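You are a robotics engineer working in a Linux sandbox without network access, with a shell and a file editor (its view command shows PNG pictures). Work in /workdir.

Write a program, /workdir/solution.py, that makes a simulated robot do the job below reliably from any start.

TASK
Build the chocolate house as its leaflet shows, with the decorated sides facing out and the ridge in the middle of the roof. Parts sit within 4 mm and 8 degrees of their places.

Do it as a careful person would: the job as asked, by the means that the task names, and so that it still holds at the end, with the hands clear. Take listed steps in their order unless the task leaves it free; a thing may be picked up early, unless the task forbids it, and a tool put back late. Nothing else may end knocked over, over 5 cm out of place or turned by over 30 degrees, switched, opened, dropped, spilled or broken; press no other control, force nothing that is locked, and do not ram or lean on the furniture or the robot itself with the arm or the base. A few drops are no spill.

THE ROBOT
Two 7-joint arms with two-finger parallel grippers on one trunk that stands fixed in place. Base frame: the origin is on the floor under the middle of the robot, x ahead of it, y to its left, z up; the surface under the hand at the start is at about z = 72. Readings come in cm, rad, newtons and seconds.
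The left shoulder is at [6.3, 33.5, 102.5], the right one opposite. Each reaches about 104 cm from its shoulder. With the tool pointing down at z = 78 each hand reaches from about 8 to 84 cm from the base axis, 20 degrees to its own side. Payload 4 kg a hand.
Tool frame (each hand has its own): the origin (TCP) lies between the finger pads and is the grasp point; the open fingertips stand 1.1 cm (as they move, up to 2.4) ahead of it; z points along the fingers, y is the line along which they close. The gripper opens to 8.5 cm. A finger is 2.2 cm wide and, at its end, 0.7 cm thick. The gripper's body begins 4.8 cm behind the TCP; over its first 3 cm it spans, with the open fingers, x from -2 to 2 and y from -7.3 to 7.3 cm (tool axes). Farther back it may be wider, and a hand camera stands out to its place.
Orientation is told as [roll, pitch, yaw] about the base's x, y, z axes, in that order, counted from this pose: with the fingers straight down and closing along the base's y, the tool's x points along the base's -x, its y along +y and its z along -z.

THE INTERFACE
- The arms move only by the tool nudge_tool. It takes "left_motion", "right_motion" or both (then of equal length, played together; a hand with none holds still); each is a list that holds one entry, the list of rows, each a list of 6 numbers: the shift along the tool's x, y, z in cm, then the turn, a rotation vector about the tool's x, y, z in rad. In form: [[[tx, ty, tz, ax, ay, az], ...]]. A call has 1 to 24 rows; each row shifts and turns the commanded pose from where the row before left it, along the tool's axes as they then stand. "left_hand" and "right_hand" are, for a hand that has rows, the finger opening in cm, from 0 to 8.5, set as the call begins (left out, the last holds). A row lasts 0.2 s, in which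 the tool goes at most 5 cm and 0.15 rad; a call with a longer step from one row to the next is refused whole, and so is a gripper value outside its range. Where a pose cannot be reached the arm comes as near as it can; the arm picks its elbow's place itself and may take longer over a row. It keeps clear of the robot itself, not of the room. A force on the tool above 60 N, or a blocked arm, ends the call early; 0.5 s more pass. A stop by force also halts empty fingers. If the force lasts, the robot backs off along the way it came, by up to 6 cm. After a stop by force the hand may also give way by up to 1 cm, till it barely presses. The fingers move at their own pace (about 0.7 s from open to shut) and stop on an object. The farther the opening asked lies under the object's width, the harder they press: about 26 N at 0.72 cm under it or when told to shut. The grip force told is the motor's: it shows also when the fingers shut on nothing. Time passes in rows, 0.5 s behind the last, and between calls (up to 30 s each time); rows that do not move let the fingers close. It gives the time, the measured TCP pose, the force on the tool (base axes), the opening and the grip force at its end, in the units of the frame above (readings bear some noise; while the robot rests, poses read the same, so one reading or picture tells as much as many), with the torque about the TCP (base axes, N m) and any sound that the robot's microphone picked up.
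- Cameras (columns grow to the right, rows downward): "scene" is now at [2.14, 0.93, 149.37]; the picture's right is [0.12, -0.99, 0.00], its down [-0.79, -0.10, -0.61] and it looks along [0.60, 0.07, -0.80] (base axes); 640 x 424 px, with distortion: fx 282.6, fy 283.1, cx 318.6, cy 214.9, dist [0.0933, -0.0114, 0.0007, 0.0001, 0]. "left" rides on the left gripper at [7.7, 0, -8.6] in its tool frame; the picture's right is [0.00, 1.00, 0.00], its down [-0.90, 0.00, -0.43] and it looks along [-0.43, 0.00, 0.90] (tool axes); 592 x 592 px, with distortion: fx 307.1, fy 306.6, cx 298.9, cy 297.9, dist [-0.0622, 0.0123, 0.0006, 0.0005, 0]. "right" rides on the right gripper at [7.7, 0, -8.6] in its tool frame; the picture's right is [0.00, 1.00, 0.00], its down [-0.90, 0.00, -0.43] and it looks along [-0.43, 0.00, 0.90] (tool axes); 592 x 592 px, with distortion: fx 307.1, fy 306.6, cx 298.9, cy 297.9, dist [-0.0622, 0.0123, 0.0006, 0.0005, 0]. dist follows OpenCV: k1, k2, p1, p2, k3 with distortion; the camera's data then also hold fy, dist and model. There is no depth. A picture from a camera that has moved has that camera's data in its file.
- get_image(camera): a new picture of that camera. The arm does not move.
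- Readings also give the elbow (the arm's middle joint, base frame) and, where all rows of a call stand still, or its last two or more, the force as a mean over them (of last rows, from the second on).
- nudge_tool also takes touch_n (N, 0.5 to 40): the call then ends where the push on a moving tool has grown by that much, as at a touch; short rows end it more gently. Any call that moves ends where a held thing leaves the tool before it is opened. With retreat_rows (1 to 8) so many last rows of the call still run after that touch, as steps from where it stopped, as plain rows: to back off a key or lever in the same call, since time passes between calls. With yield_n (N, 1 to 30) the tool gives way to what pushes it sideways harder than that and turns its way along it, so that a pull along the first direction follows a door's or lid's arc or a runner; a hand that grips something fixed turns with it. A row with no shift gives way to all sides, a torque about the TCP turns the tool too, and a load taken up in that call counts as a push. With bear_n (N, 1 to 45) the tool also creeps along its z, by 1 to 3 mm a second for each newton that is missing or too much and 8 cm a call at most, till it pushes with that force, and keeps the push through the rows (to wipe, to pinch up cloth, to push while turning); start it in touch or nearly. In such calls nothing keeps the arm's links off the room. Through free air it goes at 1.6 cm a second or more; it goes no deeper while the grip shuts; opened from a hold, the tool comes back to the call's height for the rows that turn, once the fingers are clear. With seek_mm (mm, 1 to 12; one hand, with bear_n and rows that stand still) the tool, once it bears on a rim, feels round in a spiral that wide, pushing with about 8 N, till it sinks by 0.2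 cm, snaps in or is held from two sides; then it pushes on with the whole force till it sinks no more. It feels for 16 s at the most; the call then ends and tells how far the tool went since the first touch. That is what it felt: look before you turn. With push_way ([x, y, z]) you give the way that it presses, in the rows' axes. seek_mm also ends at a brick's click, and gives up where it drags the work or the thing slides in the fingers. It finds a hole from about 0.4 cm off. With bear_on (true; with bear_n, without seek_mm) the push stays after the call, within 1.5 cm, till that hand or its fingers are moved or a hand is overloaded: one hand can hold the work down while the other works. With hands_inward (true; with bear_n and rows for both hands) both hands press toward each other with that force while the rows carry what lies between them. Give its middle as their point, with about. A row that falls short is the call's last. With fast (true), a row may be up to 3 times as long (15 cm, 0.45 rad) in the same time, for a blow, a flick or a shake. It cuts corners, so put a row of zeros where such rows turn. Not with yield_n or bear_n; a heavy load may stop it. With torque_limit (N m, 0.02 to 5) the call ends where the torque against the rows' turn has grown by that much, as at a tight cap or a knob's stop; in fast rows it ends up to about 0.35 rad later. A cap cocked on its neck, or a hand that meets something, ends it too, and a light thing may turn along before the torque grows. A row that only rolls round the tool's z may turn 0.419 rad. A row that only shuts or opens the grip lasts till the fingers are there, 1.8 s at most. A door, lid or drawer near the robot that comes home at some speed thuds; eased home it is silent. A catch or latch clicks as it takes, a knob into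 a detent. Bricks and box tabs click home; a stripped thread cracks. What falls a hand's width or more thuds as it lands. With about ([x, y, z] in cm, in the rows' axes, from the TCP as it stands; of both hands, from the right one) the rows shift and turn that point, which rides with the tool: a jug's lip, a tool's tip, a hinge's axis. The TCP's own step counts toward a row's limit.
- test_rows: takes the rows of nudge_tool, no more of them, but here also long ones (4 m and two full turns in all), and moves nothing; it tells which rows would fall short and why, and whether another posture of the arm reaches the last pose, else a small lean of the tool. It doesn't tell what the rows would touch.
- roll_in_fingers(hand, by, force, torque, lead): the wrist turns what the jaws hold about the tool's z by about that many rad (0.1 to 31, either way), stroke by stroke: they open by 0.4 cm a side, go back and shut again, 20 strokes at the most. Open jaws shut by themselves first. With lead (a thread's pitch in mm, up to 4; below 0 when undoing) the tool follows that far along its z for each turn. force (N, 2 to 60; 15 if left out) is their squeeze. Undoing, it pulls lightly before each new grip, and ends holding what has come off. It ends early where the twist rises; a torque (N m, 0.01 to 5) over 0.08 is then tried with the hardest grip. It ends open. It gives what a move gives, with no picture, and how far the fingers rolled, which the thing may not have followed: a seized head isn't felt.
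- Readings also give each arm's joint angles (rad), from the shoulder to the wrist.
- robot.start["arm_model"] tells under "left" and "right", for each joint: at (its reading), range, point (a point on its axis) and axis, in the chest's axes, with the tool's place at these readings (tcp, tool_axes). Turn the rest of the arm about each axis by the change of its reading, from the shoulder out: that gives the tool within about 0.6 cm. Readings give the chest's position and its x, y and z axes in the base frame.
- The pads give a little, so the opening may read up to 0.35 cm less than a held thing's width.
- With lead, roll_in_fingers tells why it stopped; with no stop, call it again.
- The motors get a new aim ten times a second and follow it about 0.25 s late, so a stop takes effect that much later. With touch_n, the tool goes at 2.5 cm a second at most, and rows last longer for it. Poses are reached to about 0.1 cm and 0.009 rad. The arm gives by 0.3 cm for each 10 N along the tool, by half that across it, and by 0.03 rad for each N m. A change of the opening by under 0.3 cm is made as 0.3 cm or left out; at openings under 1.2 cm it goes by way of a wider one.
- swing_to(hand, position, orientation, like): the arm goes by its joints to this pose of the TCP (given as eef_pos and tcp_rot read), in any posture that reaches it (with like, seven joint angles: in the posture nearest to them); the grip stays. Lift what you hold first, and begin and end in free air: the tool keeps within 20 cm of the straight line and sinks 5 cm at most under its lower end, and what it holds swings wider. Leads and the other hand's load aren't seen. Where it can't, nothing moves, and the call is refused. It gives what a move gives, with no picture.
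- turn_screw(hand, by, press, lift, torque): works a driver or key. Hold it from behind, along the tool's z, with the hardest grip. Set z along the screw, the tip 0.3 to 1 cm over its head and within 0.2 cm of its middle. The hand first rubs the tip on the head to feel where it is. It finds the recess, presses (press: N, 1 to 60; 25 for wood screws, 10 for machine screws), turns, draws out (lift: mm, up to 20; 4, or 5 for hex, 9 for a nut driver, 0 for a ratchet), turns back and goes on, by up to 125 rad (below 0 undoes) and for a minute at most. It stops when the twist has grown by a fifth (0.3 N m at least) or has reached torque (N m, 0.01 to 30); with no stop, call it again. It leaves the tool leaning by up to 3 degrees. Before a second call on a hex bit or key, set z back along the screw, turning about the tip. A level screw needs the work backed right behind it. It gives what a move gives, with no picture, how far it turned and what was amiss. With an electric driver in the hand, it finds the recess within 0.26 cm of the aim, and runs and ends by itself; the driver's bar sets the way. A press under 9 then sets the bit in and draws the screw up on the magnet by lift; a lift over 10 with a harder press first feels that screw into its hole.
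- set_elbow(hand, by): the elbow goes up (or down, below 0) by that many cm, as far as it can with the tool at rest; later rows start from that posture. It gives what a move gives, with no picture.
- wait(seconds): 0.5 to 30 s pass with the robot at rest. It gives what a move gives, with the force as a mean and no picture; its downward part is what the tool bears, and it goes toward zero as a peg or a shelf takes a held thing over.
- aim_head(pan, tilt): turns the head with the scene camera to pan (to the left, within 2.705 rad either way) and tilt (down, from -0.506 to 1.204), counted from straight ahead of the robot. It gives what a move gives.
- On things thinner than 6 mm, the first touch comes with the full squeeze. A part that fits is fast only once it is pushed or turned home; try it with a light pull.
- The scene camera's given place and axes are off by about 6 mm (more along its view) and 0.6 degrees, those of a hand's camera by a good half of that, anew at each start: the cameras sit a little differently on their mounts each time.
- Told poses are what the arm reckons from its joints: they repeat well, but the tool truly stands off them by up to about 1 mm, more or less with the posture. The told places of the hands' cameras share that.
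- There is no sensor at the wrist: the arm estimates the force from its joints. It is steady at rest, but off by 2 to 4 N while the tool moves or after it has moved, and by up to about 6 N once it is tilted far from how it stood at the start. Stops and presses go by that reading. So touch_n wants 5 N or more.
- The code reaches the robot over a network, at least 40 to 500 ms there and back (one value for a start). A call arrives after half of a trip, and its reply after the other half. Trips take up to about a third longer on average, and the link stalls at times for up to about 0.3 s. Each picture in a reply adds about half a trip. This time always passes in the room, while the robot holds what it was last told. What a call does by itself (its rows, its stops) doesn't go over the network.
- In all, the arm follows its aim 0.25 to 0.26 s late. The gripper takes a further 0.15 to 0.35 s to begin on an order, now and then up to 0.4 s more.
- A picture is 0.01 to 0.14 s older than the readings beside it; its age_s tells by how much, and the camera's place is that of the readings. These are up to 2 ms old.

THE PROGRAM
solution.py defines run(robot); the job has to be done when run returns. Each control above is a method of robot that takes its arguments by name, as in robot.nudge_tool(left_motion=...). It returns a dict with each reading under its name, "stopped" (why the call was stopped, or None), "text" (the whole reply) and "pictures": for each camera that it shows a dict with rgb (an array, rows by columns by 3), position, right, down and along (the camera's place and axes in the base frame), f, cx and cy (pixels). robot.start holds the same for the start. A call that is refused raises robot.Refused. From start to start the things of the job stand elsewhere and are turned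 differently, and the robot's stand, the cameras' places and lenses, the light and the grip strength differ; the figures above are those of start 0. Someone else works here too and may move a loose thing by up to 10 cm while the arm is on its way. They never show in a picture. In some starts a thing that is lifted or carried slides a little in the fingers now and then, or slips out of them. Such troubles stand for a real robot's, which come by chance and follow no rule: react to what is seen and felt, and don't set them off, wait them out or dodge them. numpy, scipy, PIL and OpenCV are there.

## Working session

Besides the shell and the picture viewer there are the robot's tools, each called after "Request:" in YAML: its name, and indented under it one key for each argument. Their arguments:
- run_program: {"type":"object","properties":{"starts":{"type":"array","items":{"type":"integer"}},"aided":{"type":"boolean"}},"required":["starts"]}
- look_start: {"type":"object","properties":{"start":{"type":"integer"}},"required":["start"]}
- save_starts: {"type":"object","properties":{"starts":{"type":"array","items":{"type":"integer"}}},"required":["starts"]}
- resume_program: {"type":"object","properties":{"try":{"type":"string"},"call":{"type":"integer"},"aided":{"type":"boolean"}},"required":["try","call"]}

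Start 0 reads:
time: 0.0
left_eef_pos: [56.72, 34.86, 99.72]
left_tcp_rot: [0.0, 0.0, -0.002]
left_ft_force: [0.0, 0.0, 0.0]
left_ft_torque: [0.0, 0.0, 0.0]
left_width: 8.52
left_grip_force: 0.1
left_joint angles: [0.508, 0.646, 1.0, 1.361, -0.538, 1.417, -2.665]
left_elbow: [28.88, 21.21, 135.8]
right_eef_pos: [44.76, -10.16, 105.68]
right_tcp_rot: [0.0, 0.0, 0.002]
right_ft_force: [0.0, 0.0, 0.0]
right_ft_torque: [0.0, 0.0, 0.0]
right_width: 8.52
right_grip_force: 0.0
right_joint angles: [0.284, 0.367, -0.361, 1.396, 0.127, 1.401, 2.498]
right_elbow: [20.4, -29.39, 141.8]
chest position: [0.01, 0.0, 102.48]
chest axes: [[1.0, 0.0, 0.0], [0.0, 1.0, 0.0], [0.0, 0.0, 1.0]]
head pan, tilt: [0.12, 0.92]
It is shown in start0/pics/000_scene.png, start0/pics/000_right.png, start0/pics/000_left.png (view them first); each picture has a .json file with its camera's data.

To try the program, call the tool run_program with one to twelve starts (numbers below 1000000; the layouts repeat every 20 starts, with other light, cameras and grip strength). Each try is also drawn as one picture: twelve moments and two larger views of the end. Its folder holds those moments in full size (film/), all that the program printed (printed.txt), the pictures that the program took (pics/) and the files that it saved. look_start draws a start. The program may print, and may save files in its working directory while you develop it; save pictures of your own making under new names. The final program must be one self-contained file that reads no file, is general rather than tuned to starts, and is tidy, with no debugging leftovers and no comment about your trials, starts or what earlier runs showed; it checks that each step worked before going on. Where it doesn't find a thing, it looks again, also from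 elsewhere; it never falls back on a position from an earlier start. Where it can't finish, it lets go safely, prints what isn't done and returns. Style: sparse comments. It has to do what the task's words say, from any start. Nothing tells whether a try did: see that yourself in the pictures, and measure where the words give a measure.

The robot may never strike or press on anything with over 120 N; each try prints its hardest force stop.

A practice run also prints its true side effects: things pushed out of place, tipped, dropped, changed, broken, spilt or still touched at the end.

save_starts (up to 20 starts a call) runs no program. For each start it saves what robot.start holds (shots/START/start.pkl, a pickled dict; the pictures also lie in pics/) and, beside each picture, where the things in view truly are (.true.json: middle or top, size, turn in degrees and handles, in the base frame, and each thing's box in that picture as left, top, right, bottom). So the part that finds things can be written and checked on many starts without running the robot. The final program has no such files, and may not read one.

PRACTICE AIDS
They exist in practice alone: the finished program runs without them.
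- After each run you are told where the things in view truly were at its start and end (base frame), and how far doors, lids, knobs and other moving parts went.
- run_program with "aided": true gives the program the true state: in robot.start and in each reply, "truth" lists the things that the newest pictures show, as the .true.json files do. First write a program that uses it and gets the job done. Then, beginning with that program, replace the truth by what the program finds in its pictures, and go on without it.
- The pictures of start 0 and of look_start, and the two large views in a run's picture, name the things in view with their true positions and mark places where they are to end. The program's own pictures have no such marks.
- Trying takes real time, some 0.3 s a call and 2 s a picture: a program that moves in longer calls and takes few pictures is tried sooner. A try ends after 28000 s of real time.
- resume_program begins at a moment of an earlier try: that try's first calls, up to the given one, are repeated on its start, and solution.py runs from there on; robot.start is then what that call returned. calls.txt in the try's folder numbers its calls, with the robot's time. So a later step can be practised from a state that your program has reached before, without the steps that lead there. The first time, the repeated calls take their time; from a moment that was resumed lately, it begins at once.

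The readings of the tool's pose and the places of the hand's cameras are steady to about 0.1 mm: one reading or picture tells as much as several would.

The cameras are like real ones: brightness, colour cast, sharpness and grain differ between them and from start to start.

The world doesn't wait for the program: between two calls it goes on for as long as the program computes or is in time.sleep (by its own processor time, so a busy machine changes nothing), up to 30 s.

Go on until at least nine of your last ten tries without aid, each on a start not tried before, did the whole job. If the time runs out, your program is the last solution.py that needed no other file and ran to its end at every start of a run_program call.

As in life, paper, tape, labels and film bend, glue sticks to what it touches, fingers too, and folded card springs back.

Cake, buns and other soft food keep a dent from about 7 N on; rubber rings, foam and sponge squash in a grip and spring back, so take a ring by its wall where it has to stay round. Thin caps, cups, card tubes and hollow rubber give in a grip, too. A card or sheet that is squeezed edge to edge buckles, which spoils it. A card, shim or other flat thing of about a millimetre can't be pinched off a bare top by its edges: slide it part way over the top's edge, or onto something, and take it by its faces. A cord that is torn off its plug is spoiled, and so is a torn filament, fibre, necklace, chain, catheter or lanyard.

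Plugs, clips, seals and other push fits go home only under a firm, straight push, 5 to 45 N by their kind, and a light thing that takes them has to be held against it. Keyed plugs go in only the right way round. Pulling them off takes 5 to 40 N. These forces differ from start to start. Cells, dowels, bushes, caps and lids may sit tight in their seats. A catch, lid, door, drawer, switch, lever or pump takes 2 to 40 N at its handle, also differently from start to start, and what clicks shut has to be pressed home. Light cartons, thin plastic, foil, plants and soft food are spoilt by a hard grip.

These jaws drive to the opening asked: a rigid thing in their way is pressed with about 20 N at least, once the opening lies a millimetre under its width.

```bash
cd /workdir; ls -laR . | head -50; cat start0/pics/*.json; nproc; free -g; python3 -c "import cv2, scipy, numpy; print(cv2.__version__, scipy.__version__, numpy.__version__)"
```

```text
.:
total 16
drwxr-xr-x  4 agent agent 4096 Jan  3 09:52 .
drwxr-xr-x 22 root  root  4096 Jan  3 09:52 ..
drwxr-xr-x  2 agent agent 4096 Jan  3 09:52 pics
drwxr-xr-x  3 agent agent 4096 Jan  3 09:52 start0

./pics:
total 8
drwxr-xr-x 2 agent agent 4096 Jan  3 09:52 .
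drwxr-xr-x 4 agent agent 4096 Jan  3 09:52 ..

./start0:
total 12
drwxr-xr-x 3 agent agent 4096 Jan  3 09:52 .
drwxr-xr-x 4 agent agent 4096 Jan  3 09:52 ..
drwxr-xr-x 2 agent agent 4096 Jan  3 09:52 pics

./start0/pics:
total 1352
drwxr-xr-x 2 agent agent   4096 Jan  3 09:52 .
drwxr-xr-x 3 agent agent   4096 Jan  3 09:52 ..
-rw-r--r-- 1 agent agent    273 Jan  1  1970 000_left.json
-rw-r--r-- 1 agent agent 490245 Jan  1  1970 000_left.png
-rw-r--r-- 1 agent agent    272 Jan  1  1970 000_right.json
-rw-r--r-- 1 agent agent 450835 Jan  1  1970 000_right.png
-rw-r--r-- 1 agent agent    270 Jan  1  1970 000_scene.json
-rw-r--r-- 1 agent agent 416526 Jan  1  1970 000_scene.png
{"position": [49.01, 34.82, 108.29], "right": [0.0019, 1.0, -0.0012], "down": [0.9033, -0.0011, 0.4291], "along": [0.4291, -0.0019, -0.9033], "f": 307.1, "cx": 298.9, "cy": 297.9, "fy": 306.6, "dist": [-0.0622, 0.0123, 0.0006, 0.0005, 0], "model": "radial", "age_s": 0.029}{"position": [37.15, -10.26, 114.36], "right": [-0.0014, 1.0, -0.0003], "down": [0.9035, 0.0015, 0.4286], "along": [0.4286, 0.0004, -0.9035], "f": 307.1, "cx": 298.9, "cy": 297.9, "fy": 306.6, "dist": [-0.0622, 0.0123, 0.0006, 0.0005, 0], "model": "radial", "age_s": 0.03}{"position": [2.14, 0.93, 149.37], "right": [0.1198, -0.9928, 0.0], "down": [-0.79, -0.0953, -0.6057], "along": [0.6013, 0.0726, -0.7957], "f": 282.6, "cx": 318.6, "cy": 214.9, "fy": 283.1, "dist": [0.0933, -0.0114, 0.0007, 0.0001, 0], "model": "radial", "age_s": 0.026}2
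               total        used        free      shared  buff/cache   available
Mem:               3           0           3           0           0           3
Swap:              0           0           0
4.12.0 1.16.1 2.3.5
```

View /workdir/start0/pics/000_scene.png

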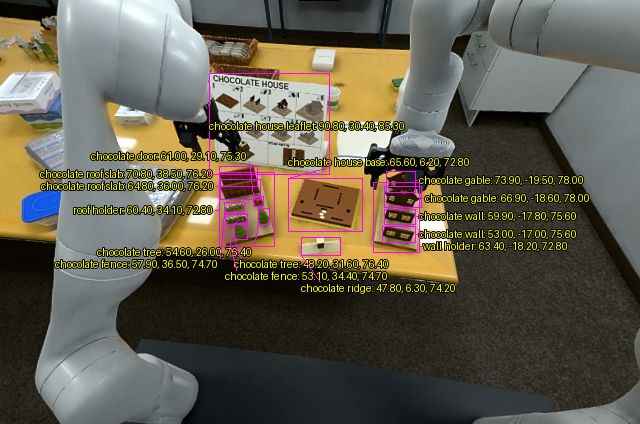

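View /workdir/start0/pics/000_right.png

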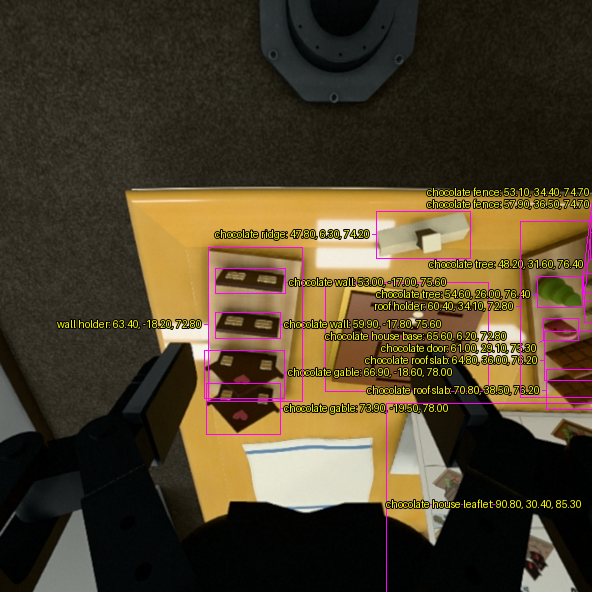

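View /workdir/start0/pics/000_left.png

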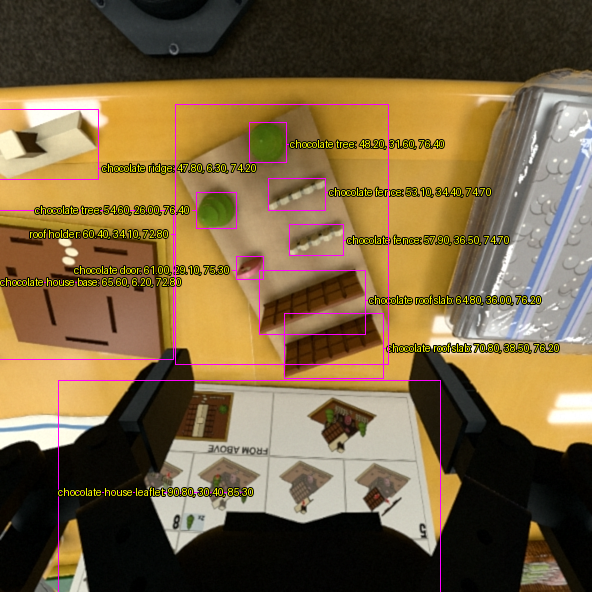

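Request:
save_starts:
  starts: [0,1,2,3,4,5,6,7,8,9,10,11,12,13,14,15,16,17,18,19]

```text
shots/0: start.pkl, pics/000_scene.true.json, pics/000_right.true.json, pics/000_left.true.json
shots/1: start.pkl, pics/000_scene.true.json, pics/000_right.true.json, pics/000_left.true.json
shots/2: start.pkl, pics/000_scene.true.json, pics/000_right.true.json, pics/000_left.true.json
shots/3: start.pkl, pics/000_scene.true.json, pics/000_right.true.json, pics/000_left.true.json
shots/4: start.pkl, pics/000_scene.true.json, pics/000_right.true.json, pics/000_left.true.json
shots/5: start.pkl, pics/000_scene.true.json, pics/000_right.true.json, pics/000_left.true.json
shots/6: start.pkl, pics/000_scene.true.json, pics/000_right.true.json, pics/000_left.true.json
shots/7: start.pkl, pics/000_scene.true.json, pics/000_right.true.json, pics/000_left.true.json
shots/8: start.pkl, pics/000_scene.true.json, pics/000_right.true.json, pics/000_left.true.json
shots/9: start.pkl, pics/000_scene.true.json, pics/000_right.true.json, pics/000_left.true.json
shots/10: start.pkl, pics/000_scene.true.json, pics/000_right.true.json, pics/000_left.true.json
shots/11: start.pkl, pics/000_scene.true.json, pics/000_right.true.json, pics/000_left.true.json
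shots/12: start.pkl, pics/000_scene.true.json, pics/000_right.true.json, pics/000_left.true.json
shots/13: start.pkl, pics/000_scene.true.json, pics/000_right.true.json, pics/000_left.true.json
shots/14: start.pkl, pics/000_scene.true.json, pics/000_right.true.json, pics/000_left.true.json
shots/15: start.pkl, pics/000_scene.true.json, pics/000_right.true.json, pics/000_left.true.json
shots/16: start.pkl, pics/000_scene.true.json, pics/000_right.true.json, pics/000_left.true.json
shots/17: start.pkl, pics/000_scene.true.json, pics/000_right.true.json, pics/000_left.true.json
shots/18: start.pkl, pics/000_scene.true.json, pics/000_right.true.json, pics/000_left.true.json
shots/19: start.pkl, pics/000_scene.true.json, pics/000_right.true.json, pics/000_left.true.json
```

```bash
cd /workdir; ls -la shots/0 shots/0/pics; cat shots/0/pics/000_scene.true.json; echo; python3 -c "
import pickle
s=pickle.load(open('shots/0/start.pkl','rb'))
for k,v in s.items():
    if k=='pictures':
        for c,p in v.items(): print(c,{a:(b.shape if hasattr(b,'shape') else b) for a,b in p.items()})
    else: print(k,repr(v))
"
```

```text
shots/0:
total 2868
drwxr-xr-x  3 agent agent    4096 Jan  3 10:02 .
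drwxr-xr-x 22 agent agent    4096 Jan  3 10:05 ..
drwxr-xr-x  2 agent agent    4096 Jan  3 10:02 pics
-rw-r--r--  1 agent agent 2921852 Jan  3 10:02 start.pkl

shots/0/pics:
total 1348
drwxr-xr-x 2 agent agent   4096 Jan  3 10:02 .
drwxr-xr-x 3 agent agent   4096 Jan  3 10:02 ..
-rw-r--r-- 1 agent agent    273 Jan  1  1970 000_left.json
-rw-r--r-- 1 agent agent 491671 Jan  1  1970 000_left.png
-rw-r--r-- 1 agent agent   2561 Jan  1  1970 000_left.true.json
-rw-r--r-- 1 agent agent    272 Jan  1  1970 000_right.json
-rw-r--r-- 1 agent agent 442063 Jan  1  1970 000_right.png
-rw-r--r-- 1 agent agent   2709 Jan  1  1970 000_right.true.json
-rw-r--r-- 1 agent agent    270 Jan  1  1970 000_scene.json
-rw-r--r-- 1 agent agent 408175 Jan  1  1970 000_scene.png
-rw-r--r-- 1 agent agent   2708 Jan  1  1970 000_scene.true.json
{"time_s": 0.0, "things": [{"name": "chocolate house base", "centre": [65.6, 6.2, 72.8], "size": [22.6, 18.6, 1.7], "yaw": -98.0, "tilt": 0, "foot_top_z": [72.0, 73.7], "box": [288, 178, 362, 231]}, {"name": "chocolate gable", "centre": [73.9, -19.5, 78.0], "size": [11.8, 0.6, 10.4], "yaw": -97.0, "tilt": 0, "foot_top_z": [72.8, 83.2], "box": [386, 171, 415, 192]}, {"name": "chocolate gable", "centre": [66.9, -18.6, 78.0], "size": [11.8, 0.6, 10.4], "yaw": -97.0, "tilt": 0, "foot_top_z": [72.8, 83.2], "box": [384, 186, 421, 207]}, {"name": "chocolate wall", "centre": [59.9, -17.8, 75.6], "size": [8.6, 0.6, 5.7], "yaw": -97.0, "tilt": 0, "foot_top_z": [72.8, 78.5], "box": [384, 209, 415, 224]}, {"name": "chocolate wall", "centre": [53.0, -17.0, 75.6], "size": [8.6, 0.6, 5.7], "yaw": -97.0, "tilt": 0, "foot_top_z": [72.8, 78.5], "box": [382, 226, 415, 242]}, {"name": "chocolate door", "centre": [61.0, 29.1, 75.3], "size": [2.8, 0.6, 5.1], "yaw": -67.0, "tilt":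 0, "foot_top_z": [72.8, 77.9], "box": [253, 196, 263, 206]}, {"name": "chocolate tree", "centre": [54.6, 26.0, 76.4], "size": [3.6, 3.6, 7.3], "yaw": -67.0, "tilt": 0, "foot_top_z": [72.8, 80.1], "box": [258, 208, 269, 224]}, {"name": "chocolate tree", "centre": [48.2, 31.6, 76.4], "size": [3.6, 3.6, 7.3], "yaw": -67.0, "tilt": 0, "foot_top_z": [72.8, 80.1], "box": [234, 223, 247, 239]}, {"name": "chocolate fence", "centre": [57.9, 36.5, 74.7], "size": [6.2, 0.6, 3.8], "yaw": -67.0, "tilt": 0, "foot_top_z": [72.8, 76.6], "box": [224, 202, 244, 213]}, {"name": "chocolate fence", "centre": [53.1, 34.4, 74.7], "size": [6.2, 0.6, 3.8], "yaw": -67.0, "tilt": 0, "foot_top_z": [72.8, 76.6], "box": [225, 214, 247, 224]}, {"name": "chocolate roof slab", "centre": [70.8, 38.5, 76.2], "size": [12.0, 1.1, 6.9], "yaw": -67.0, "tilt": 0, "foot_top_z": [72.8, 79.7], "box": [219, 166, 257, 186]}, {"name": "chocolate roof slab", "centre": [64.8, 36.0, 76.2], "size": [12.0, 1.1, 6.9], "yaw": -67.0, "tilt": 0, "foot_top_z": [72.8, 79.7], "box": [220, 179, 260, 199]}, {"name": "chocolate ridge", "centre": [47.8, 6.3, 74.2], "size": [3.9, 12.0, 4.4], "yaw": 14.0, "tilt": 0, "foot_top_z": [72.0, 76.4], "box": [301, 237, 340, 255]}, {"name": "roof holder", "centre": [60.4, 34.1, 72.8], "size": [15.0, 28.0, 1.6], "yaw": -67.0, "tilt": 0, "foot_top_z": [72.0, 73.6], "box": [219, 172, 274, 246]}, {"name": "wall holder", "centre": [63.4, -18.2, 72.8], "size": [13.0, 26.0, 1.6], "yaw": -97.0, "tilt": 0, "foot_top_z": [72.0, 73.6], "box": [373, 182, 419, 252]}, {"name": "chocolate house leaflet", "centre": [90.8, 30.4, 85.3], "size": [42.0, 19.3, 26.5], "yaw": -93.0, "tilt": 0, "foot_top_z": [72.0, 98.5], "box": [209, 73, 329, 174]}]}
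stopped None
text 'time: 0.0\nleft_eef_pos: [56.72, 34.86, 99.72]\nleft_tcp_rot: [0.0, 0.0, -0.002]\nleft_ft_force: [0.0, 0.0, 0.0]\nleft_ft_torque: [0.0, 0.0, 0.0]\nleft_width: 8.52\nleft_grip_force: 0.1\nleft_joint angles: [0.508, 0.646, 1.0, 1.361, -0.538, 1.417, -2.665]\nleft_elbow: [28.88, 21.21, 135.8]\nright_eef_pos: [44.76, -10.16, 105.68]\nright_tcp_rot: [0.0, 0.0, 0.002]\nright_ft_force: [0.0, 0.0, 0.0]\nright_ft_torque: [0.0, 0.0, 0.0]\nright_width: 8.52\nright_grip_force: 0.0\nright_joint angles: [0.284, 0.367, -0.361, 1.396, 0.127, 1.401, 2.498]\nright_elbow: [20.4, -29.39, 141.8]\nchest position: [0.01, 0.0, 102.48]\nchest axes: [[1.0, 0.0, 0.0], [0.0, 1.0, 0.0], [0.0, 0.0, 1.0]]\nhead pan, tilt: [0.12, 0.92]'
time 0.0
left_eef_pos [56.72, 34.86, 99.72]
left_tcp_rot [0.0, 0.0, -0.002]
left_ft_force [0.0, 0.0, 0.0]
left_ft_torque [0.0, 0.0, 0.0]
left_width 8.52
left_grip_force 0.1
left_joint angles [0.508, 0.646, 1.0, 1.361, -0.538, 1.417, -2.665]
left_elbow [28.88, 21.21, 135.8]
right_eef_pos [44.76, -10.16, 105.68]
right_tcp_rot [0.0, 0.0, 0.002]
right_ft_force [0.0, 0.0, 0.0]
right_ft_torque [0.0, 0.0, 0.0]
right_width 8.52
right_grip_force 0.0
right_joint angles [0.284, 0.367, -0.361, 1.396, 0.127, 1.401, 2.498]
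right_elbow [20.4, -29.39, 141.8]
chest position [0.01, 0.0, 102.48]
chest axes [[1.0, 0.0, 0.0], [0.0, 1.0, 0.0], [0.0, 0.0, 1.0]]
head pan, tilt [0.12, 0.92]
scene {'position': (3,), 'right': (3,), 'down': (3,), 'along': (3,), 'f': 282.6, 'cx': 318.6, 'cy': 214.9, 'fy': 283.1, 'dist': (5,), 'model': 'radial', 'age_s': 0.026, 'rgb': (424, 640, 3)}
right {'position': (3,), 'right': (3,), 'down': (3,), 'along': (3,), 'f': 307.1, 'cx': 298.9, 'cy': 297.9, 'fy': 306.6, 'dist': (5,), 'model': 'radial', 'age_s': 0.03, 'rgb': (592, 592, 3)}
left {'position': (3,), 'right': (3,), 'down': (3,), 'along': (3,), 'f': 307.1, 'cx': 298.9, 'cy': 297.9, 'fy': 306.6, 'dist': (5,), 'model': 'radial', 'age_s': 0.029, 'rgb': (592, 592, 3)}
arm_model {'left': {'at': [0.50807, 0.64525, 0.9992, 1.36223, -0.53774, 1.41791, -2.66442], 'range': [[-3.05433, 3.05433], [-2.19911, 2.19911], [-3.05433, 3.05433], [0.03491, 2.53073], [-3.05433, 3.05433], [-2.04204, 2.04204], [-3.05433, 3.05433]], 'point': [[6.0, 33.0, -12.84], [6.26, 33.47, 0.0], [17.62, 27.87, 16.81], [28.88, 21.21, 33.3], [47.4, 30.13, 29.79], [56.72, 34.91, 28.17], [56.72, 34.88, 11.43]], 'axis': [[0.0, 0.0, -1.0], [0.4865, 0.8737, 0.0], [0.5254, -0.2926, 0.799], [-0.3239, 0.7996, 0.5058], [0.8786, 0.4525, -0.1527], [-0.458, 0.889, -0.0005], [-0.0002, -0.0007, -1.0]], 'slides': [False, False, False, False, False, False, False], 'tcp': [56.72, 34.87, -2.78], 'tool_axes': [[-1.0, 0.0014, 0.0002], [0.0014, 1.0, -0.0007], [-0.0002, -0.0007, -1.0]]}, 'right': {'at': [0.28536, 0.36687, -0.36076, 1.39644, 0.12793, 1.40202, 2.49809], 'range': [[-3.05433, 3.05433], [-2.19911, 2.19911], [-3.05433, 3.05433], [0.03491, 2.53073], [-3.05433, 3.05433], [-2.04204, 2.04204], [-3.05433, 3.05433]], 'point': [[6.0, -33.0, -12.84], [6.15, -33.52, 0.0],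 [13.57, -32.0, 19.64], [20.44, -29.37, 39.36], [36.48, -16.49, 35.93], [44.81, -10.19, 34.14], [44.79, -10.17, 17.39]], 'axis': [[0.0, 0.0, 1.0], [-0.2814, 0.9596, 0.0], [-0.3442, -0.1009, -0.9335], [-0.5795, 0.8051, 0.1266], [-0.7872, -0.5932, 0.1685], [-0.6017, 0.7987, 0.0008], [0.0009, -0.0003, 1.0]], 'slides': [False, False, False, False, False, False, False], 'tcp': [44.77, -10.17, 3.19], 'tool_axes': [[-1.0, -0.002, 0.0009], [-0.002, 1.0, 0.0003], [-0.0009, 0.0003, -1.0]]}}
```

```bash
cd /workdir; python3 -c "
import json,pickle,numpy as np
for i in range(20):
    s=pickle.load(open(f'shots/{i}/start.pkl','rb'))
    th={}
    for c in ['scene','left','right']:
        for t in json.load(open(f'shots/{i}/pics/000_{c}.true.json'))['things']:
            th[(t['name'],tuple(t['centre']))]=t
    print('==',i,s['left_eef_pos'],s['right_eef_pos'],s['head pan, tilt'],s['chest position'],s['left_tcp_rot'],s['right_tcp_rot'])
    for t in th.values(): print('  ',t['name'],t['centre'],t['size'],t['yaw'],t['tilt'],t['foot_top_z'])
" > all.txt; head -120 all.txt; grep == all.txt
```

```text
== 0 [56.72, 34.86, 99.72] [44.76, -10.16, 105.68] [0.12, 0.92] [0.01, 0.0, 102.48] [0.0, 0.0, -0.002] [0.0, 0.0, 0.002]
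   chocolate house base [65.6, 6.2, 72.8] [22.6, 18.6, 1.7] -98.0 0 [72.0, 73.7]
   chocolate gable [73.9, -19.5, 78.0] [11.8, 0.6, 10.4] -97.0 0 [72.8, 83.2]
   chocolate gable [66.9, -18.6, 78.0] [11.8, 0.6, 10.4] -97.0 0 [72.8, 83.2]
   chocolate wall [59.9, -17.8, 75.6] [8.6, 0.6, 5.7] -97.0 0 [72.8, 78.5]
   chocolate wall [53.0, -17.0, 75.6] [8.6, 0.6, 5.7] -97.0 0 [72.8, 78.5]
   chocolate door [61.0, 29.1, 75.3] [2.8, 0.6, 5.1] -67.0 0 [72.8, 77.9]
   chocolate tree [54.6, 26.0, 76.4] [3.6, 3.6, 7.3] -67.0 0 [72.8, 80.1]
   chocolate tree [48.2, 31.6, 76.4] [3.6, 3.6, 7.3] -67.0 0 [72.8, 80.1]
   chocolate fence [57.9, 36.5, 74.7] [6.2, 0.6, 3.8] -67.0 0 [72.8, 76.6]
   chocolate fence [53.1, 34.4, 74.7] [6.2, 0.6, 3.8] -67.0 0 [72.8, 76.6]
   chocolate roof slab [70.8, 38.5, 76.2] [12.0, 1.1, 6.9] -67.0 0 [72.8, 79.7]
   chocolate roof slab [64.8, 36.0, 76.2] [12.0, 1.1, 6.9] -67.0 0 [72.8, 79.7]
   chocolate ridge [47.8, 6.3, 74.2] [3.9, 12.0, 4.4] 14.0 0 [72.0, 76.4]
   roof holder [60.4, 34.1, 72.8] [15.0, 28.0, 1.6] -67.0 0 [72.0, 73.6]
   wall holder [63.4, -18.2, 72.8] [13.0, 26.0, 1.6] -97.0 0 [72.0, 73.6]
   chocolate house leaflet [90.8, 30.4, 85.3] [42.0, 19.3, 26.5] -93.0 0 [72.0, 98.5]
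== 1 [46.09, 28.89, 101.59] [52.48, -14.03, 99.34] [0.325, 1.141] [0.01, -0.01, 102.48] [0.007, 0.0, 0.005] [0.002, 0.0, 0.0]
   chocolate house base [49.7, 3.3, 72.8] [22.6, 18.6, 1.7] -96.0 0 [72.0, 73.7]
   chocolate gable [59.3, -20.2, 78.0] [11.8, 0.6, 10.4] -90.0 0 [72.8, 83.2]
   chocolate gable [52.3, -20.2, 78.0] [11.8, 0.6, 10.4] -90.0 0 [72.8, 83.2]
   chocolate wall [45.3, -20.1, 75.6] [8.6, 0.6, 5.7] -90.0 0 [72.8, 78.5]
   chocolate wall [38.3, -20.1, 75.6] [8.6, 0.6, 5.7] -90.0 0 [72.8, 78.5]
   chocolate door [42.1, 24.8, 75.3] [2.8, 0.6, 5.1] -104.0 0 [72.8, 77.9]
   chocolate tree [35.1, 26.2, 76.4] [3.6, 3.6, 7.3] -104.0 0 [72.8, 80.1]
   chocolate tree [33.5, 34.6, 76.4] [3.6, 3.6, 7.3] -104.0 0 [72.8, 80.1]
   chocolate fence [44.1, 32.5, 74.7] [6.2, 0.6, 3.8] -104.0 0 [72.8, 76.6]
   chocolate fence [39.1, 33.8, 74.7] [6.2, 0.6, 3.8] -104.0 0 [72.8, 76.6]
   chocolate roof slab [55.6, 26.3, 76.2] [12.0, 1.1, 6.9] -104.0 0 [72.8, 79.7]
   chocolate roof slab [49.3, 27.9, 76.2] [12.0, 1.1, 6.9] -104.0 0 [72.8, 79.7]
   chocolate ridge [32.5, 4.2, 74.2] [3.9, 12.0, 4.4] 4.0 0 [72.0, 76.4]
   wall holder [48.8, -20.2, 72.8] [13.0, 26.0, 1.6] -90.0 0 [72.0, 73.6]
   roof holder [44.7, 29.1, 72.8] [15.0, 28.0, 1.6] -104.0 0 [72.0, 73.6]
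   chocolate house leaflet [77.9, 23.7, 85.3] [42.0, 19.3, 26.5] -99.0 0 [72.0, 98.5]
== 2 [52.42, 34.37, 102.14] [53.06, -11.34, 97.83] [0.012, 1.035] [0.01, 0.0, 102.5] [0.0, -0.002, 0.0] [0.0, 0.002, 0.002]
   chocolate house base [49.0, 3.7, 72.8] [22.6, 18.6, 1.7] 108.0 0 [72.0, 73.7]
   chocolate gable [58.7, -22.2, 78.0] [11.8, 0.6, 10.4] -92.0 0 [72.8, 83.2]
   chocolate gable [51.7, -22.0, 78.0] [11.8, 0.6, 10.4] -92.0 0 [72.8, 83.2]
   chocolate wall [44.7, -21.8, 75.6] [8.6, 0.6, 5.7] -92.0 0 [72.8, 78.5]
   chocolate wall [37.7, -21.6, 75.6] [8.6, 0.6, 5.7] -92.0 0 [72.8, 78.5]
   chocolate door [43.6, 24.1, 75.3] [2.8, 0.6, 5.1] -92.0 0 [72.8, 77.9]
   chocolate tree [36.5, 24.0, 76.4] [3.6, 3.6, 7.3] -92.0 0 [72.8, 80.1]
   chocolate tree [33.0, 31.8, 76.4] [3.6, 3.6, 7.3] -92.0 0 [72.8, 80.1]
   chocolate fence [43.9, 32.1, 74.7] [6.2, 0.6, 3.8] -92.0 0 [72.8, 76.6]
   chocolate fence [38.7, 32.3, 74.7] [6.2, 0.6, 3.8] -92.0 0 [72.8, 76.6]
   chocolate roof slab [56.4, 28.6, 76.2] [12.0, 1.1, 6.9] -92.0 0 [72.8, 79.7]
   chocolate roof slab [49.9, 28.8, 76.2] [12.0, 1.1, 6.9] -92.0 0 [72.8, 79.7]
   chocolate ridge [30.8, -14.6, 74.2] [3.9, 12.0, 4.4] 176.0 0 [72.0, 76.4]
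   wall holder [48.2, -21.9, 72.8] [13.0, 26.0, 1.6] -92.0 0 [72.0, 73.6]
   chocolate house leaflet [74.3, 30.3, 85.3] [42.0, 19.3, 26.5] -92.0 0 [72.0, 98.5]
   roof holder [45.2, 28.9, 72.8] [15.0, 28.0, 1.6] -92.0 0 [72.0, 73.6]
== 3 [43.14, 15.99, 106.55] [55.46, -32.39, 96.55] [-0.34, 0.97] [-0.0, 0.0, 102.48] [0.0, 0.0, 0.002] [0.0, 0.0, 0.0]
   chocolate house base [48.9, -4.9, 72.8] [22.6, 18.6, 1.7] -90.0 0 [72.0, 73.7]
   chocolate gable [62.0, -36.4, 78.0] [11.8, 0.6, 10.4] -102.0 0 [72.8, 83.2]
   chocolate gable [55.1, -35.0, 78.0] [11.8, 0.6, 10.4] -102.0 0 [72.8, 83.2]
   chocolate wall [48.3, -33.5, 75.6] [8.6, 0.6, 5.7] -102.0 0 [72.8, 78.5]
   chocolate wall [41.4, -32.1, 75.6] [8.6, 0.6, 5.7] -102.0 0 [72.8, 78.5]
   chocolate door [41.8, 12.9, 75.3] [2.8, 0.6, 5.1] -99.0 0 [72.8, 77.9]
   chocolate tree [34.7, 13.6, 76.4] [3.6, 3.6, 7.3] -99.0 0 [72.8, 80.1]
   chocolate tree [32.2, 21.7, 76.4] [3.6, 3.6, 7.3] -99.0 0 [72.8, 80.1]
   chocolate fence [43.0, 20.8, 74.7] [6.2, 0.6, 3.8] -99.0 0 [72.8, 76.6]
   chocolate fence [37.8, 21.6, 74.7] [6.2, 0.6, 3.8] -99.0 0 [72.8, 76.6]
   chocolate roof slab [55.0, 15.8, 76.2] [12.0, 1.1, 6.9] -99.0 0 [72.8, 79.7]
   chocolate roof slab [48.6, 16.7, 76.2] [12.0, 1.1, 6.9] -99.0 0 [72.8, 79.7]
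   chocolate ridge [32.8, -7.6, 74.2] [3.9, 12.0, 4.4] -151.0 0 [72.0, 76.4]
   wall holder [51.7, -34.3, 72.8] [13.0, 26.0, 1.6] -102.0 0 [72.0, 73.6]
   roof holder [43.9, 17.4, 72.8] [15.0, 28.0, 1.6] -99.0 0 [72.0, 73.6]
   chocolate house leaflet [72.3, 19.1, 85.3] [42.0, 19.3, 26.5] -87.0 0 [72.0, 98.5]
== 4 [55.93, 33.48, 97.38] [51.98, -15.93, 101.73] [-0.192, 0.88] [-0.0, -0.0, 102.49] [0.0, 0.0, 0.0] [0.0, 0.0, 0.0]
   chocolate house base [61.6, 3.1, 72.8] [22.6, 18.6, 1.7] 4.0 0 [72.0, 73.7]
   chocolate gable [77.3, -16.7, 78.0] [11.8, 0.6, 10.4] -90.0 0 [72.8, 83.2]
   chocolate gable [70.3, -16.7, 78.0] [11.8, 0.6, 10.4] -90.0 0 [72.8, 83.2]
   chocolate wall [63.3, -16.6, 75.6] [8.6, 0.6, 5.7] -90.0 0 [72.8, 78.5]
   chocolate wall [56.3, -16.6, 75.6] [8.6, 0.6, 5.7] -90.0 0 [72.8, 78.5]
   chocolate door [51.8, 19.7, 75.3] [2.8, 0.6, 5.1] -92.0 0 [72.8, 77.9]
   chocolate tree [44.7, 19.5, 76.4] [3.6, 3.6, 7.3] -92.0 0 [72.8, 80.1]
   chocolate tree [41.3, 27.3, 76.4] [3.6, 3.6, 7.3] -92.0 0 [72.8, 80.1]
   chocolate fence [52.1, 27.7, 74.7] [6.2, 0.6, 3.8] -92.0 0 [72.8, 76.6]
   chocolate fence [46.9, 27.9, 74.7] [6.2, 0.6, 3.8] -92.0 0 [72.8, 76.6]
   chocolate roof slab [64.6, 24.2, 76.2] [12.0, 1.1, 6.9] -92.0 0 [72.8, 79.7]
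   chocolate roof slab [58.1, 24.4, 76.2] [12.0, 1.1, 6.9] -92.0 0 [72.8, 79.7]
   chocolate ridge [42.5, 8.5, 74.2] [3.9, 12.0, 4.4] -36.0 0 [72.0, 76.4]
   roof holder [53.4, 24.5, 72.8] [15.0, 28.0, 1.6] -92.0 0 [72.0, 73.6]
   wall holder [66.8, -16.7, 72.8] [13.0, 26.0, 1.6] -90.0 0 [72.0, 73.6]
   chocolate house leaflet [86.4, 25.7, 85.3] [42.0, 19.3, 26.5] -85.0 0 [72.0, 98.5]
== 5 [52.53, 34.12, 101.69] [45.06, -9.15, 103.07] [0.023, 0.953] [-0.0, 0.01, 102.49] [-0.002, 0.002, 0.002] [0.0, 0.0, 0.0]
   chocolate house base [58.9, 0.9, 72.8] [22.6, 18.6, 1.7] -87.0 0 [72.0, 73.7]
   chocolate gable [66.2, -20.6, 78.0] [11.8, 0.6, 10.4] -83.0 0 [72.8, 83.2]
   chocolate gable [59.2, -21.4, 78.0] [11.8, 0.6, 10.4] -83.0 0 [72.8, 83.2]
   chocolate wall [52.3, -22.3, 75.6] [8.6, 0.6, 5.7] -83.0 0 [72.8, 78.5]
   chocolate wall [45.3, -23.1, 75.6] [8.6, 0.6, 5.7] -83.0 0 [72.8, 78.5]
   chocolate door [56.3, 23.1, 75.3] [2.8, 0.6, 5.1] -70.0 0 [72.8, 77.9]
   chocolate tree [49.8, 20.3, 76.4] [3.6, 3.6, 7.3] -70.0 0 [72.8, 80.1]
   chocolate tree [43.7, 26.3, 76.4] [3.6, 3.6, 7.3] -70.0 0 [72.8, 80.1]
   chocolate fence [53.6, 30.7, 74.7] [6.2, 0.6, 3.8] -70.0 0 [72.8, 76.6]
   chocolate fence [48.7, 28.9, 74.7] [6.2, 0.6, 3.8] -70.0 0 [72.8, 76.6]
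   chocolate roof slab [66.6, 32.0, 76.2] [12.0, 1.1, 6.9] -70.0 0 [72.8, 79.7]
   chocolate roof slab [60.5, 29.8, 76.2] [12.0, 1.1, 6.9] -70.0 0 [72.8, 79.7]
   chocolate ridge [43.7, 5.5, 74.2] [3.9, 12.0, 4.4] 15.0 0 [72.0, 76.4]
   roof holder [56.0, 28.1, 72.8] [15.0, 28.0, 1.6] -70.0 0 [72.0, 73.6]
   wall holder [55.8, -21.8, 72.8] [13.0, 26.0, 1.6] -83.0 0 [72.0, 73.6]
   wide stock bag [52.0, 61.0, 76.0] [25.0, 29.0, 8.0] 86.0 0 [72.0, 80.0]
== 6 [53.77, 31.45, 96.19] [51.4, -17.6, 104.61] [0.11, 0.998] [-0.0, -0.01, 102.46] [0.0, 0.002, 0.003] [0.0, -0.001, 0.002]
   chocolate house base [57.4, 2.6, 72.8] [22.6, 18.6, 1.7] -100.0 0 [72.0, 73.7]
   chocolate gable [65.9, -22.3, 78.0] [11.8, 0.6, 10.4] -90.0 0 [72.8, 83.2]
   chocolate gable [58.9, -22.3, 78.0] [11.8, 0.6, 10.4] -90.0 0 [72.8, 83.2]
   chocolate wall [51.9, -22.2, 75.6] [8.6, 0.6, 5.7] -90.0 0 [72.8, 78.5]
   chocolate wall [44.9, -22.2, 75.6] [8.6, 0.6, 5.7] -90.0 0 [72.8, 78.5]
   chocolate door [48.0, 21.3, 75.3] [2.8, 0.6, 5.1] -89.0 0 [72.8, 77.9]
   chocolate tree [40.9, 20.8, 76.4] [3.6, 3.6, 7.3] -89.0 0 [72.8, 80.1]
   chocolate tree [37.1, 28.4, 76.4] [3.6, 3.6, 7.3] -89.0 0 [72.8, 80.1]
   chocolate fence [47.8, 29.3, 74.7] [6.2, 0.6, 3.8] -89.0 0 [72.8, 76.6]
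   chocolate fence [42.6, 29.2, 74.7] [6.2, 0.6, 3.8] -89.0 0 [72.8, 76.6]
   chocolate roof slab [60.6, 26.4, 76.2] [12.0, 1.1, 6.9] -89.0 0 [72.8, 79.7]
   chocolate roof slab [54.1, 26.2, 76.2] [12.0, 1.1, 6.9] -89.0 0 [72.8, 79.7]
   chocolate ridge [39.8, -1.2, 74.2] [3.9, 12.0, 4.4] 176.0 0 [72.0, 76.4]
   roof holder [49.3, 26.1, 72.8] [15.0, 28.0, 1.6] -89.0 0 [72.0, 73.6]
   chocolate house leaflet [81.1, 26.8, 85.3] [42.0, 19.3, 26.5] -93.0 0 [72.0, 98.5]
   wall holder [55.4, -22.3, 72.8] [13.0, 26.0, 1.6] -90.0 0 [72.0, 73.6]
== 7 [52.24, 15.11, 102.07] [48.91, -23.68, 101.98] [-0.333, 1.065] [0.02, -0.01, 102.48] [0.0, -0.002, 0.002] [0.0, 0.0, -0.002]
== 0 [56.72, 34.86, 99.72] [44.76, -10.16, 105.68] [0.12, 0.92] [0.01, 0.0, 102.48] [0.0, 0.0, -0.002] [0.0, 0.0, 0.002]
== 1 [46.09, 28.89, 101.59] [52.48, -14.03, 99.34] [0.325, 1.141] [0.01, -0.01, 102.48] [0.007, 0.0, 0.005] [0.002, 0.0, 0.0]
== 2 [52.42, 34.37, 102.14] [53.06, -11.34, 97.83] [0.012, 1.035] [0.01, 0.0, 102.5] [0.0, -0.002, 0.0] [0.0, 0.002, 0.002]
== 3 [43.14, 15.99, 106.55] [55.46, -32.39, 96.55] [-0.34, 0.97] [-0.0, 0.0, 102.48] [0.0, 0.0, 0.002] [0.0, 0.0, 0.0]
== 4 [55.93, 33.48, 97.38] [51.98, -15.93, 101.73] [-0.192, 0.88] [-0.0, -0.0, 102.49] [0.0, 0.0, 0.0] [0.0, 0.0, 0.0]
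== 5 [52.53, 34.12, 101.69] [45.06, -9.15, 103.07] [0.023, 0.953] [-0.0, 0.01, 102.49] [-0.002, 0.002, 0.002] [0.0, 0.0, 0.0]
== 6 [53.77, 31.45, 96.19] [51.4, -17.6, 104.61] [0.11, 0.998] [-0.0, -0.01, 102.46] [0.0, 0.002, 0.003] [0.0, -0.001, 0.002]
== 7 [52.24, 15.11, 102.07] [48.91, -23.68, 101.98] [-0.333, 1.065] [0.02, -0.01, 102.48] [0.0, -0.002, 0.002] [0.0, 0.0, -0.002]
== 8 [49.42, 22.59, 99.77] [51.35, -17.63, 98.41] [0.047, 0.97] [0.0, -0.0, 102.48] [0.0, 0.0, 0.0] [0.0, 0.0, 0.0]
== 9 [51.8, 35.38, 99.35] [45.9, -2.7, 97.7] [-0.028, 1.084] [-0.01, 0.02, 102.45] [0.002, -0.002, 0.0] [-0.001, 0.0, 0.0]
== 10 [45.53, 29.84, 102.24] [53.69, -8.28, 100.65] [0.211, 0.948] [-0.01, -0.01, 102.47] [0.0, -0.002, 0.0] [0.0, 0.0, 0.002]
== 11 [50.8, 36.67, 99.37] [37.59, -0.9, 100.29] [0.073, 1.091] [0.0, -0.01, 102.48] [0.0, 0.0, 0.002] [0.0, 0.0, 0.001]
== 12 [48.94, 23.67, 98.38] [53.38, -9.97, 97.5] [0.012, 0.955] [0.0, -0.01, 102.49] [0.0, 0.0, 0.002] [0.0, -0.002, 0.0]
== 13 [50.84, 19.16, 99.76] [55.76, -28.72, 96.55] [0.04, 1.038] [0.01, -0.01, 102.48] [0.0, -0.002, 0.0] [0.0, -0.002, 0.0]
== 14 [58.45, 25.64, 96.72] [48.05, -25.52, 103.31] [-0.251, 0.798] [0.0, 0.01, 102.48] [0.0, 0.0, 0.0] [0.0, -0.002, -0.002]
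== 15 [50.08, 21.21, 105.4] [50.4, -20.4, 102.28] [-0.131, 0.897] [0.0, -0.01, 102.46] [0.0, -0.002, 0.0] [0.0, -0.002, 0.0]
== 16 [45.34, 7.43, 106.0] [45.25, -29.97, 104.8] [-0.298, 0.983] [-0.01, 0.01, 102.47] [-0.002, 0.0, 0.0] [0.002, 0.0, -0.002]
== 17 [49.54, 22.35, 97.73] [51.34, -17.81, 97.08] [0.099, 1.021] [-0.0, 0.01, 102.49] [-0.002, -0.002, 0.0] [0.0, 0.0, 0.0]
== 18 [47.98, 25.49, 99.77] [51.47, -17.27, 97.14] [-0.052, 1.018] [-0.01, 0.01, 102.5] [0.0, 0.0, 0.002] [0.0, 0.0, 0.002]
== 19 [43.98, 13.36, 105.23] [45.72, -29.36, 103.64] [-0.192, 1.009] [-0.02, 0.01, 102.48] [0.0, 0.002, 0.0] [0.0, 0.0, 0.0]
```

```bash
cd /workdir; mkdir -p v; python3 -c "
from PIL import Image
for k in range(2):
    W=Image.new('RGB',(640*3,424*4))
    for i in range(10):
        W.paste(Image.open(f'shots/{k*10+i}/pics/000_scene.png'),((i%3)*640,(i//3)*424))
    W.save(f'v/scenes{k}.png')
"
```

```text
(no output)
```

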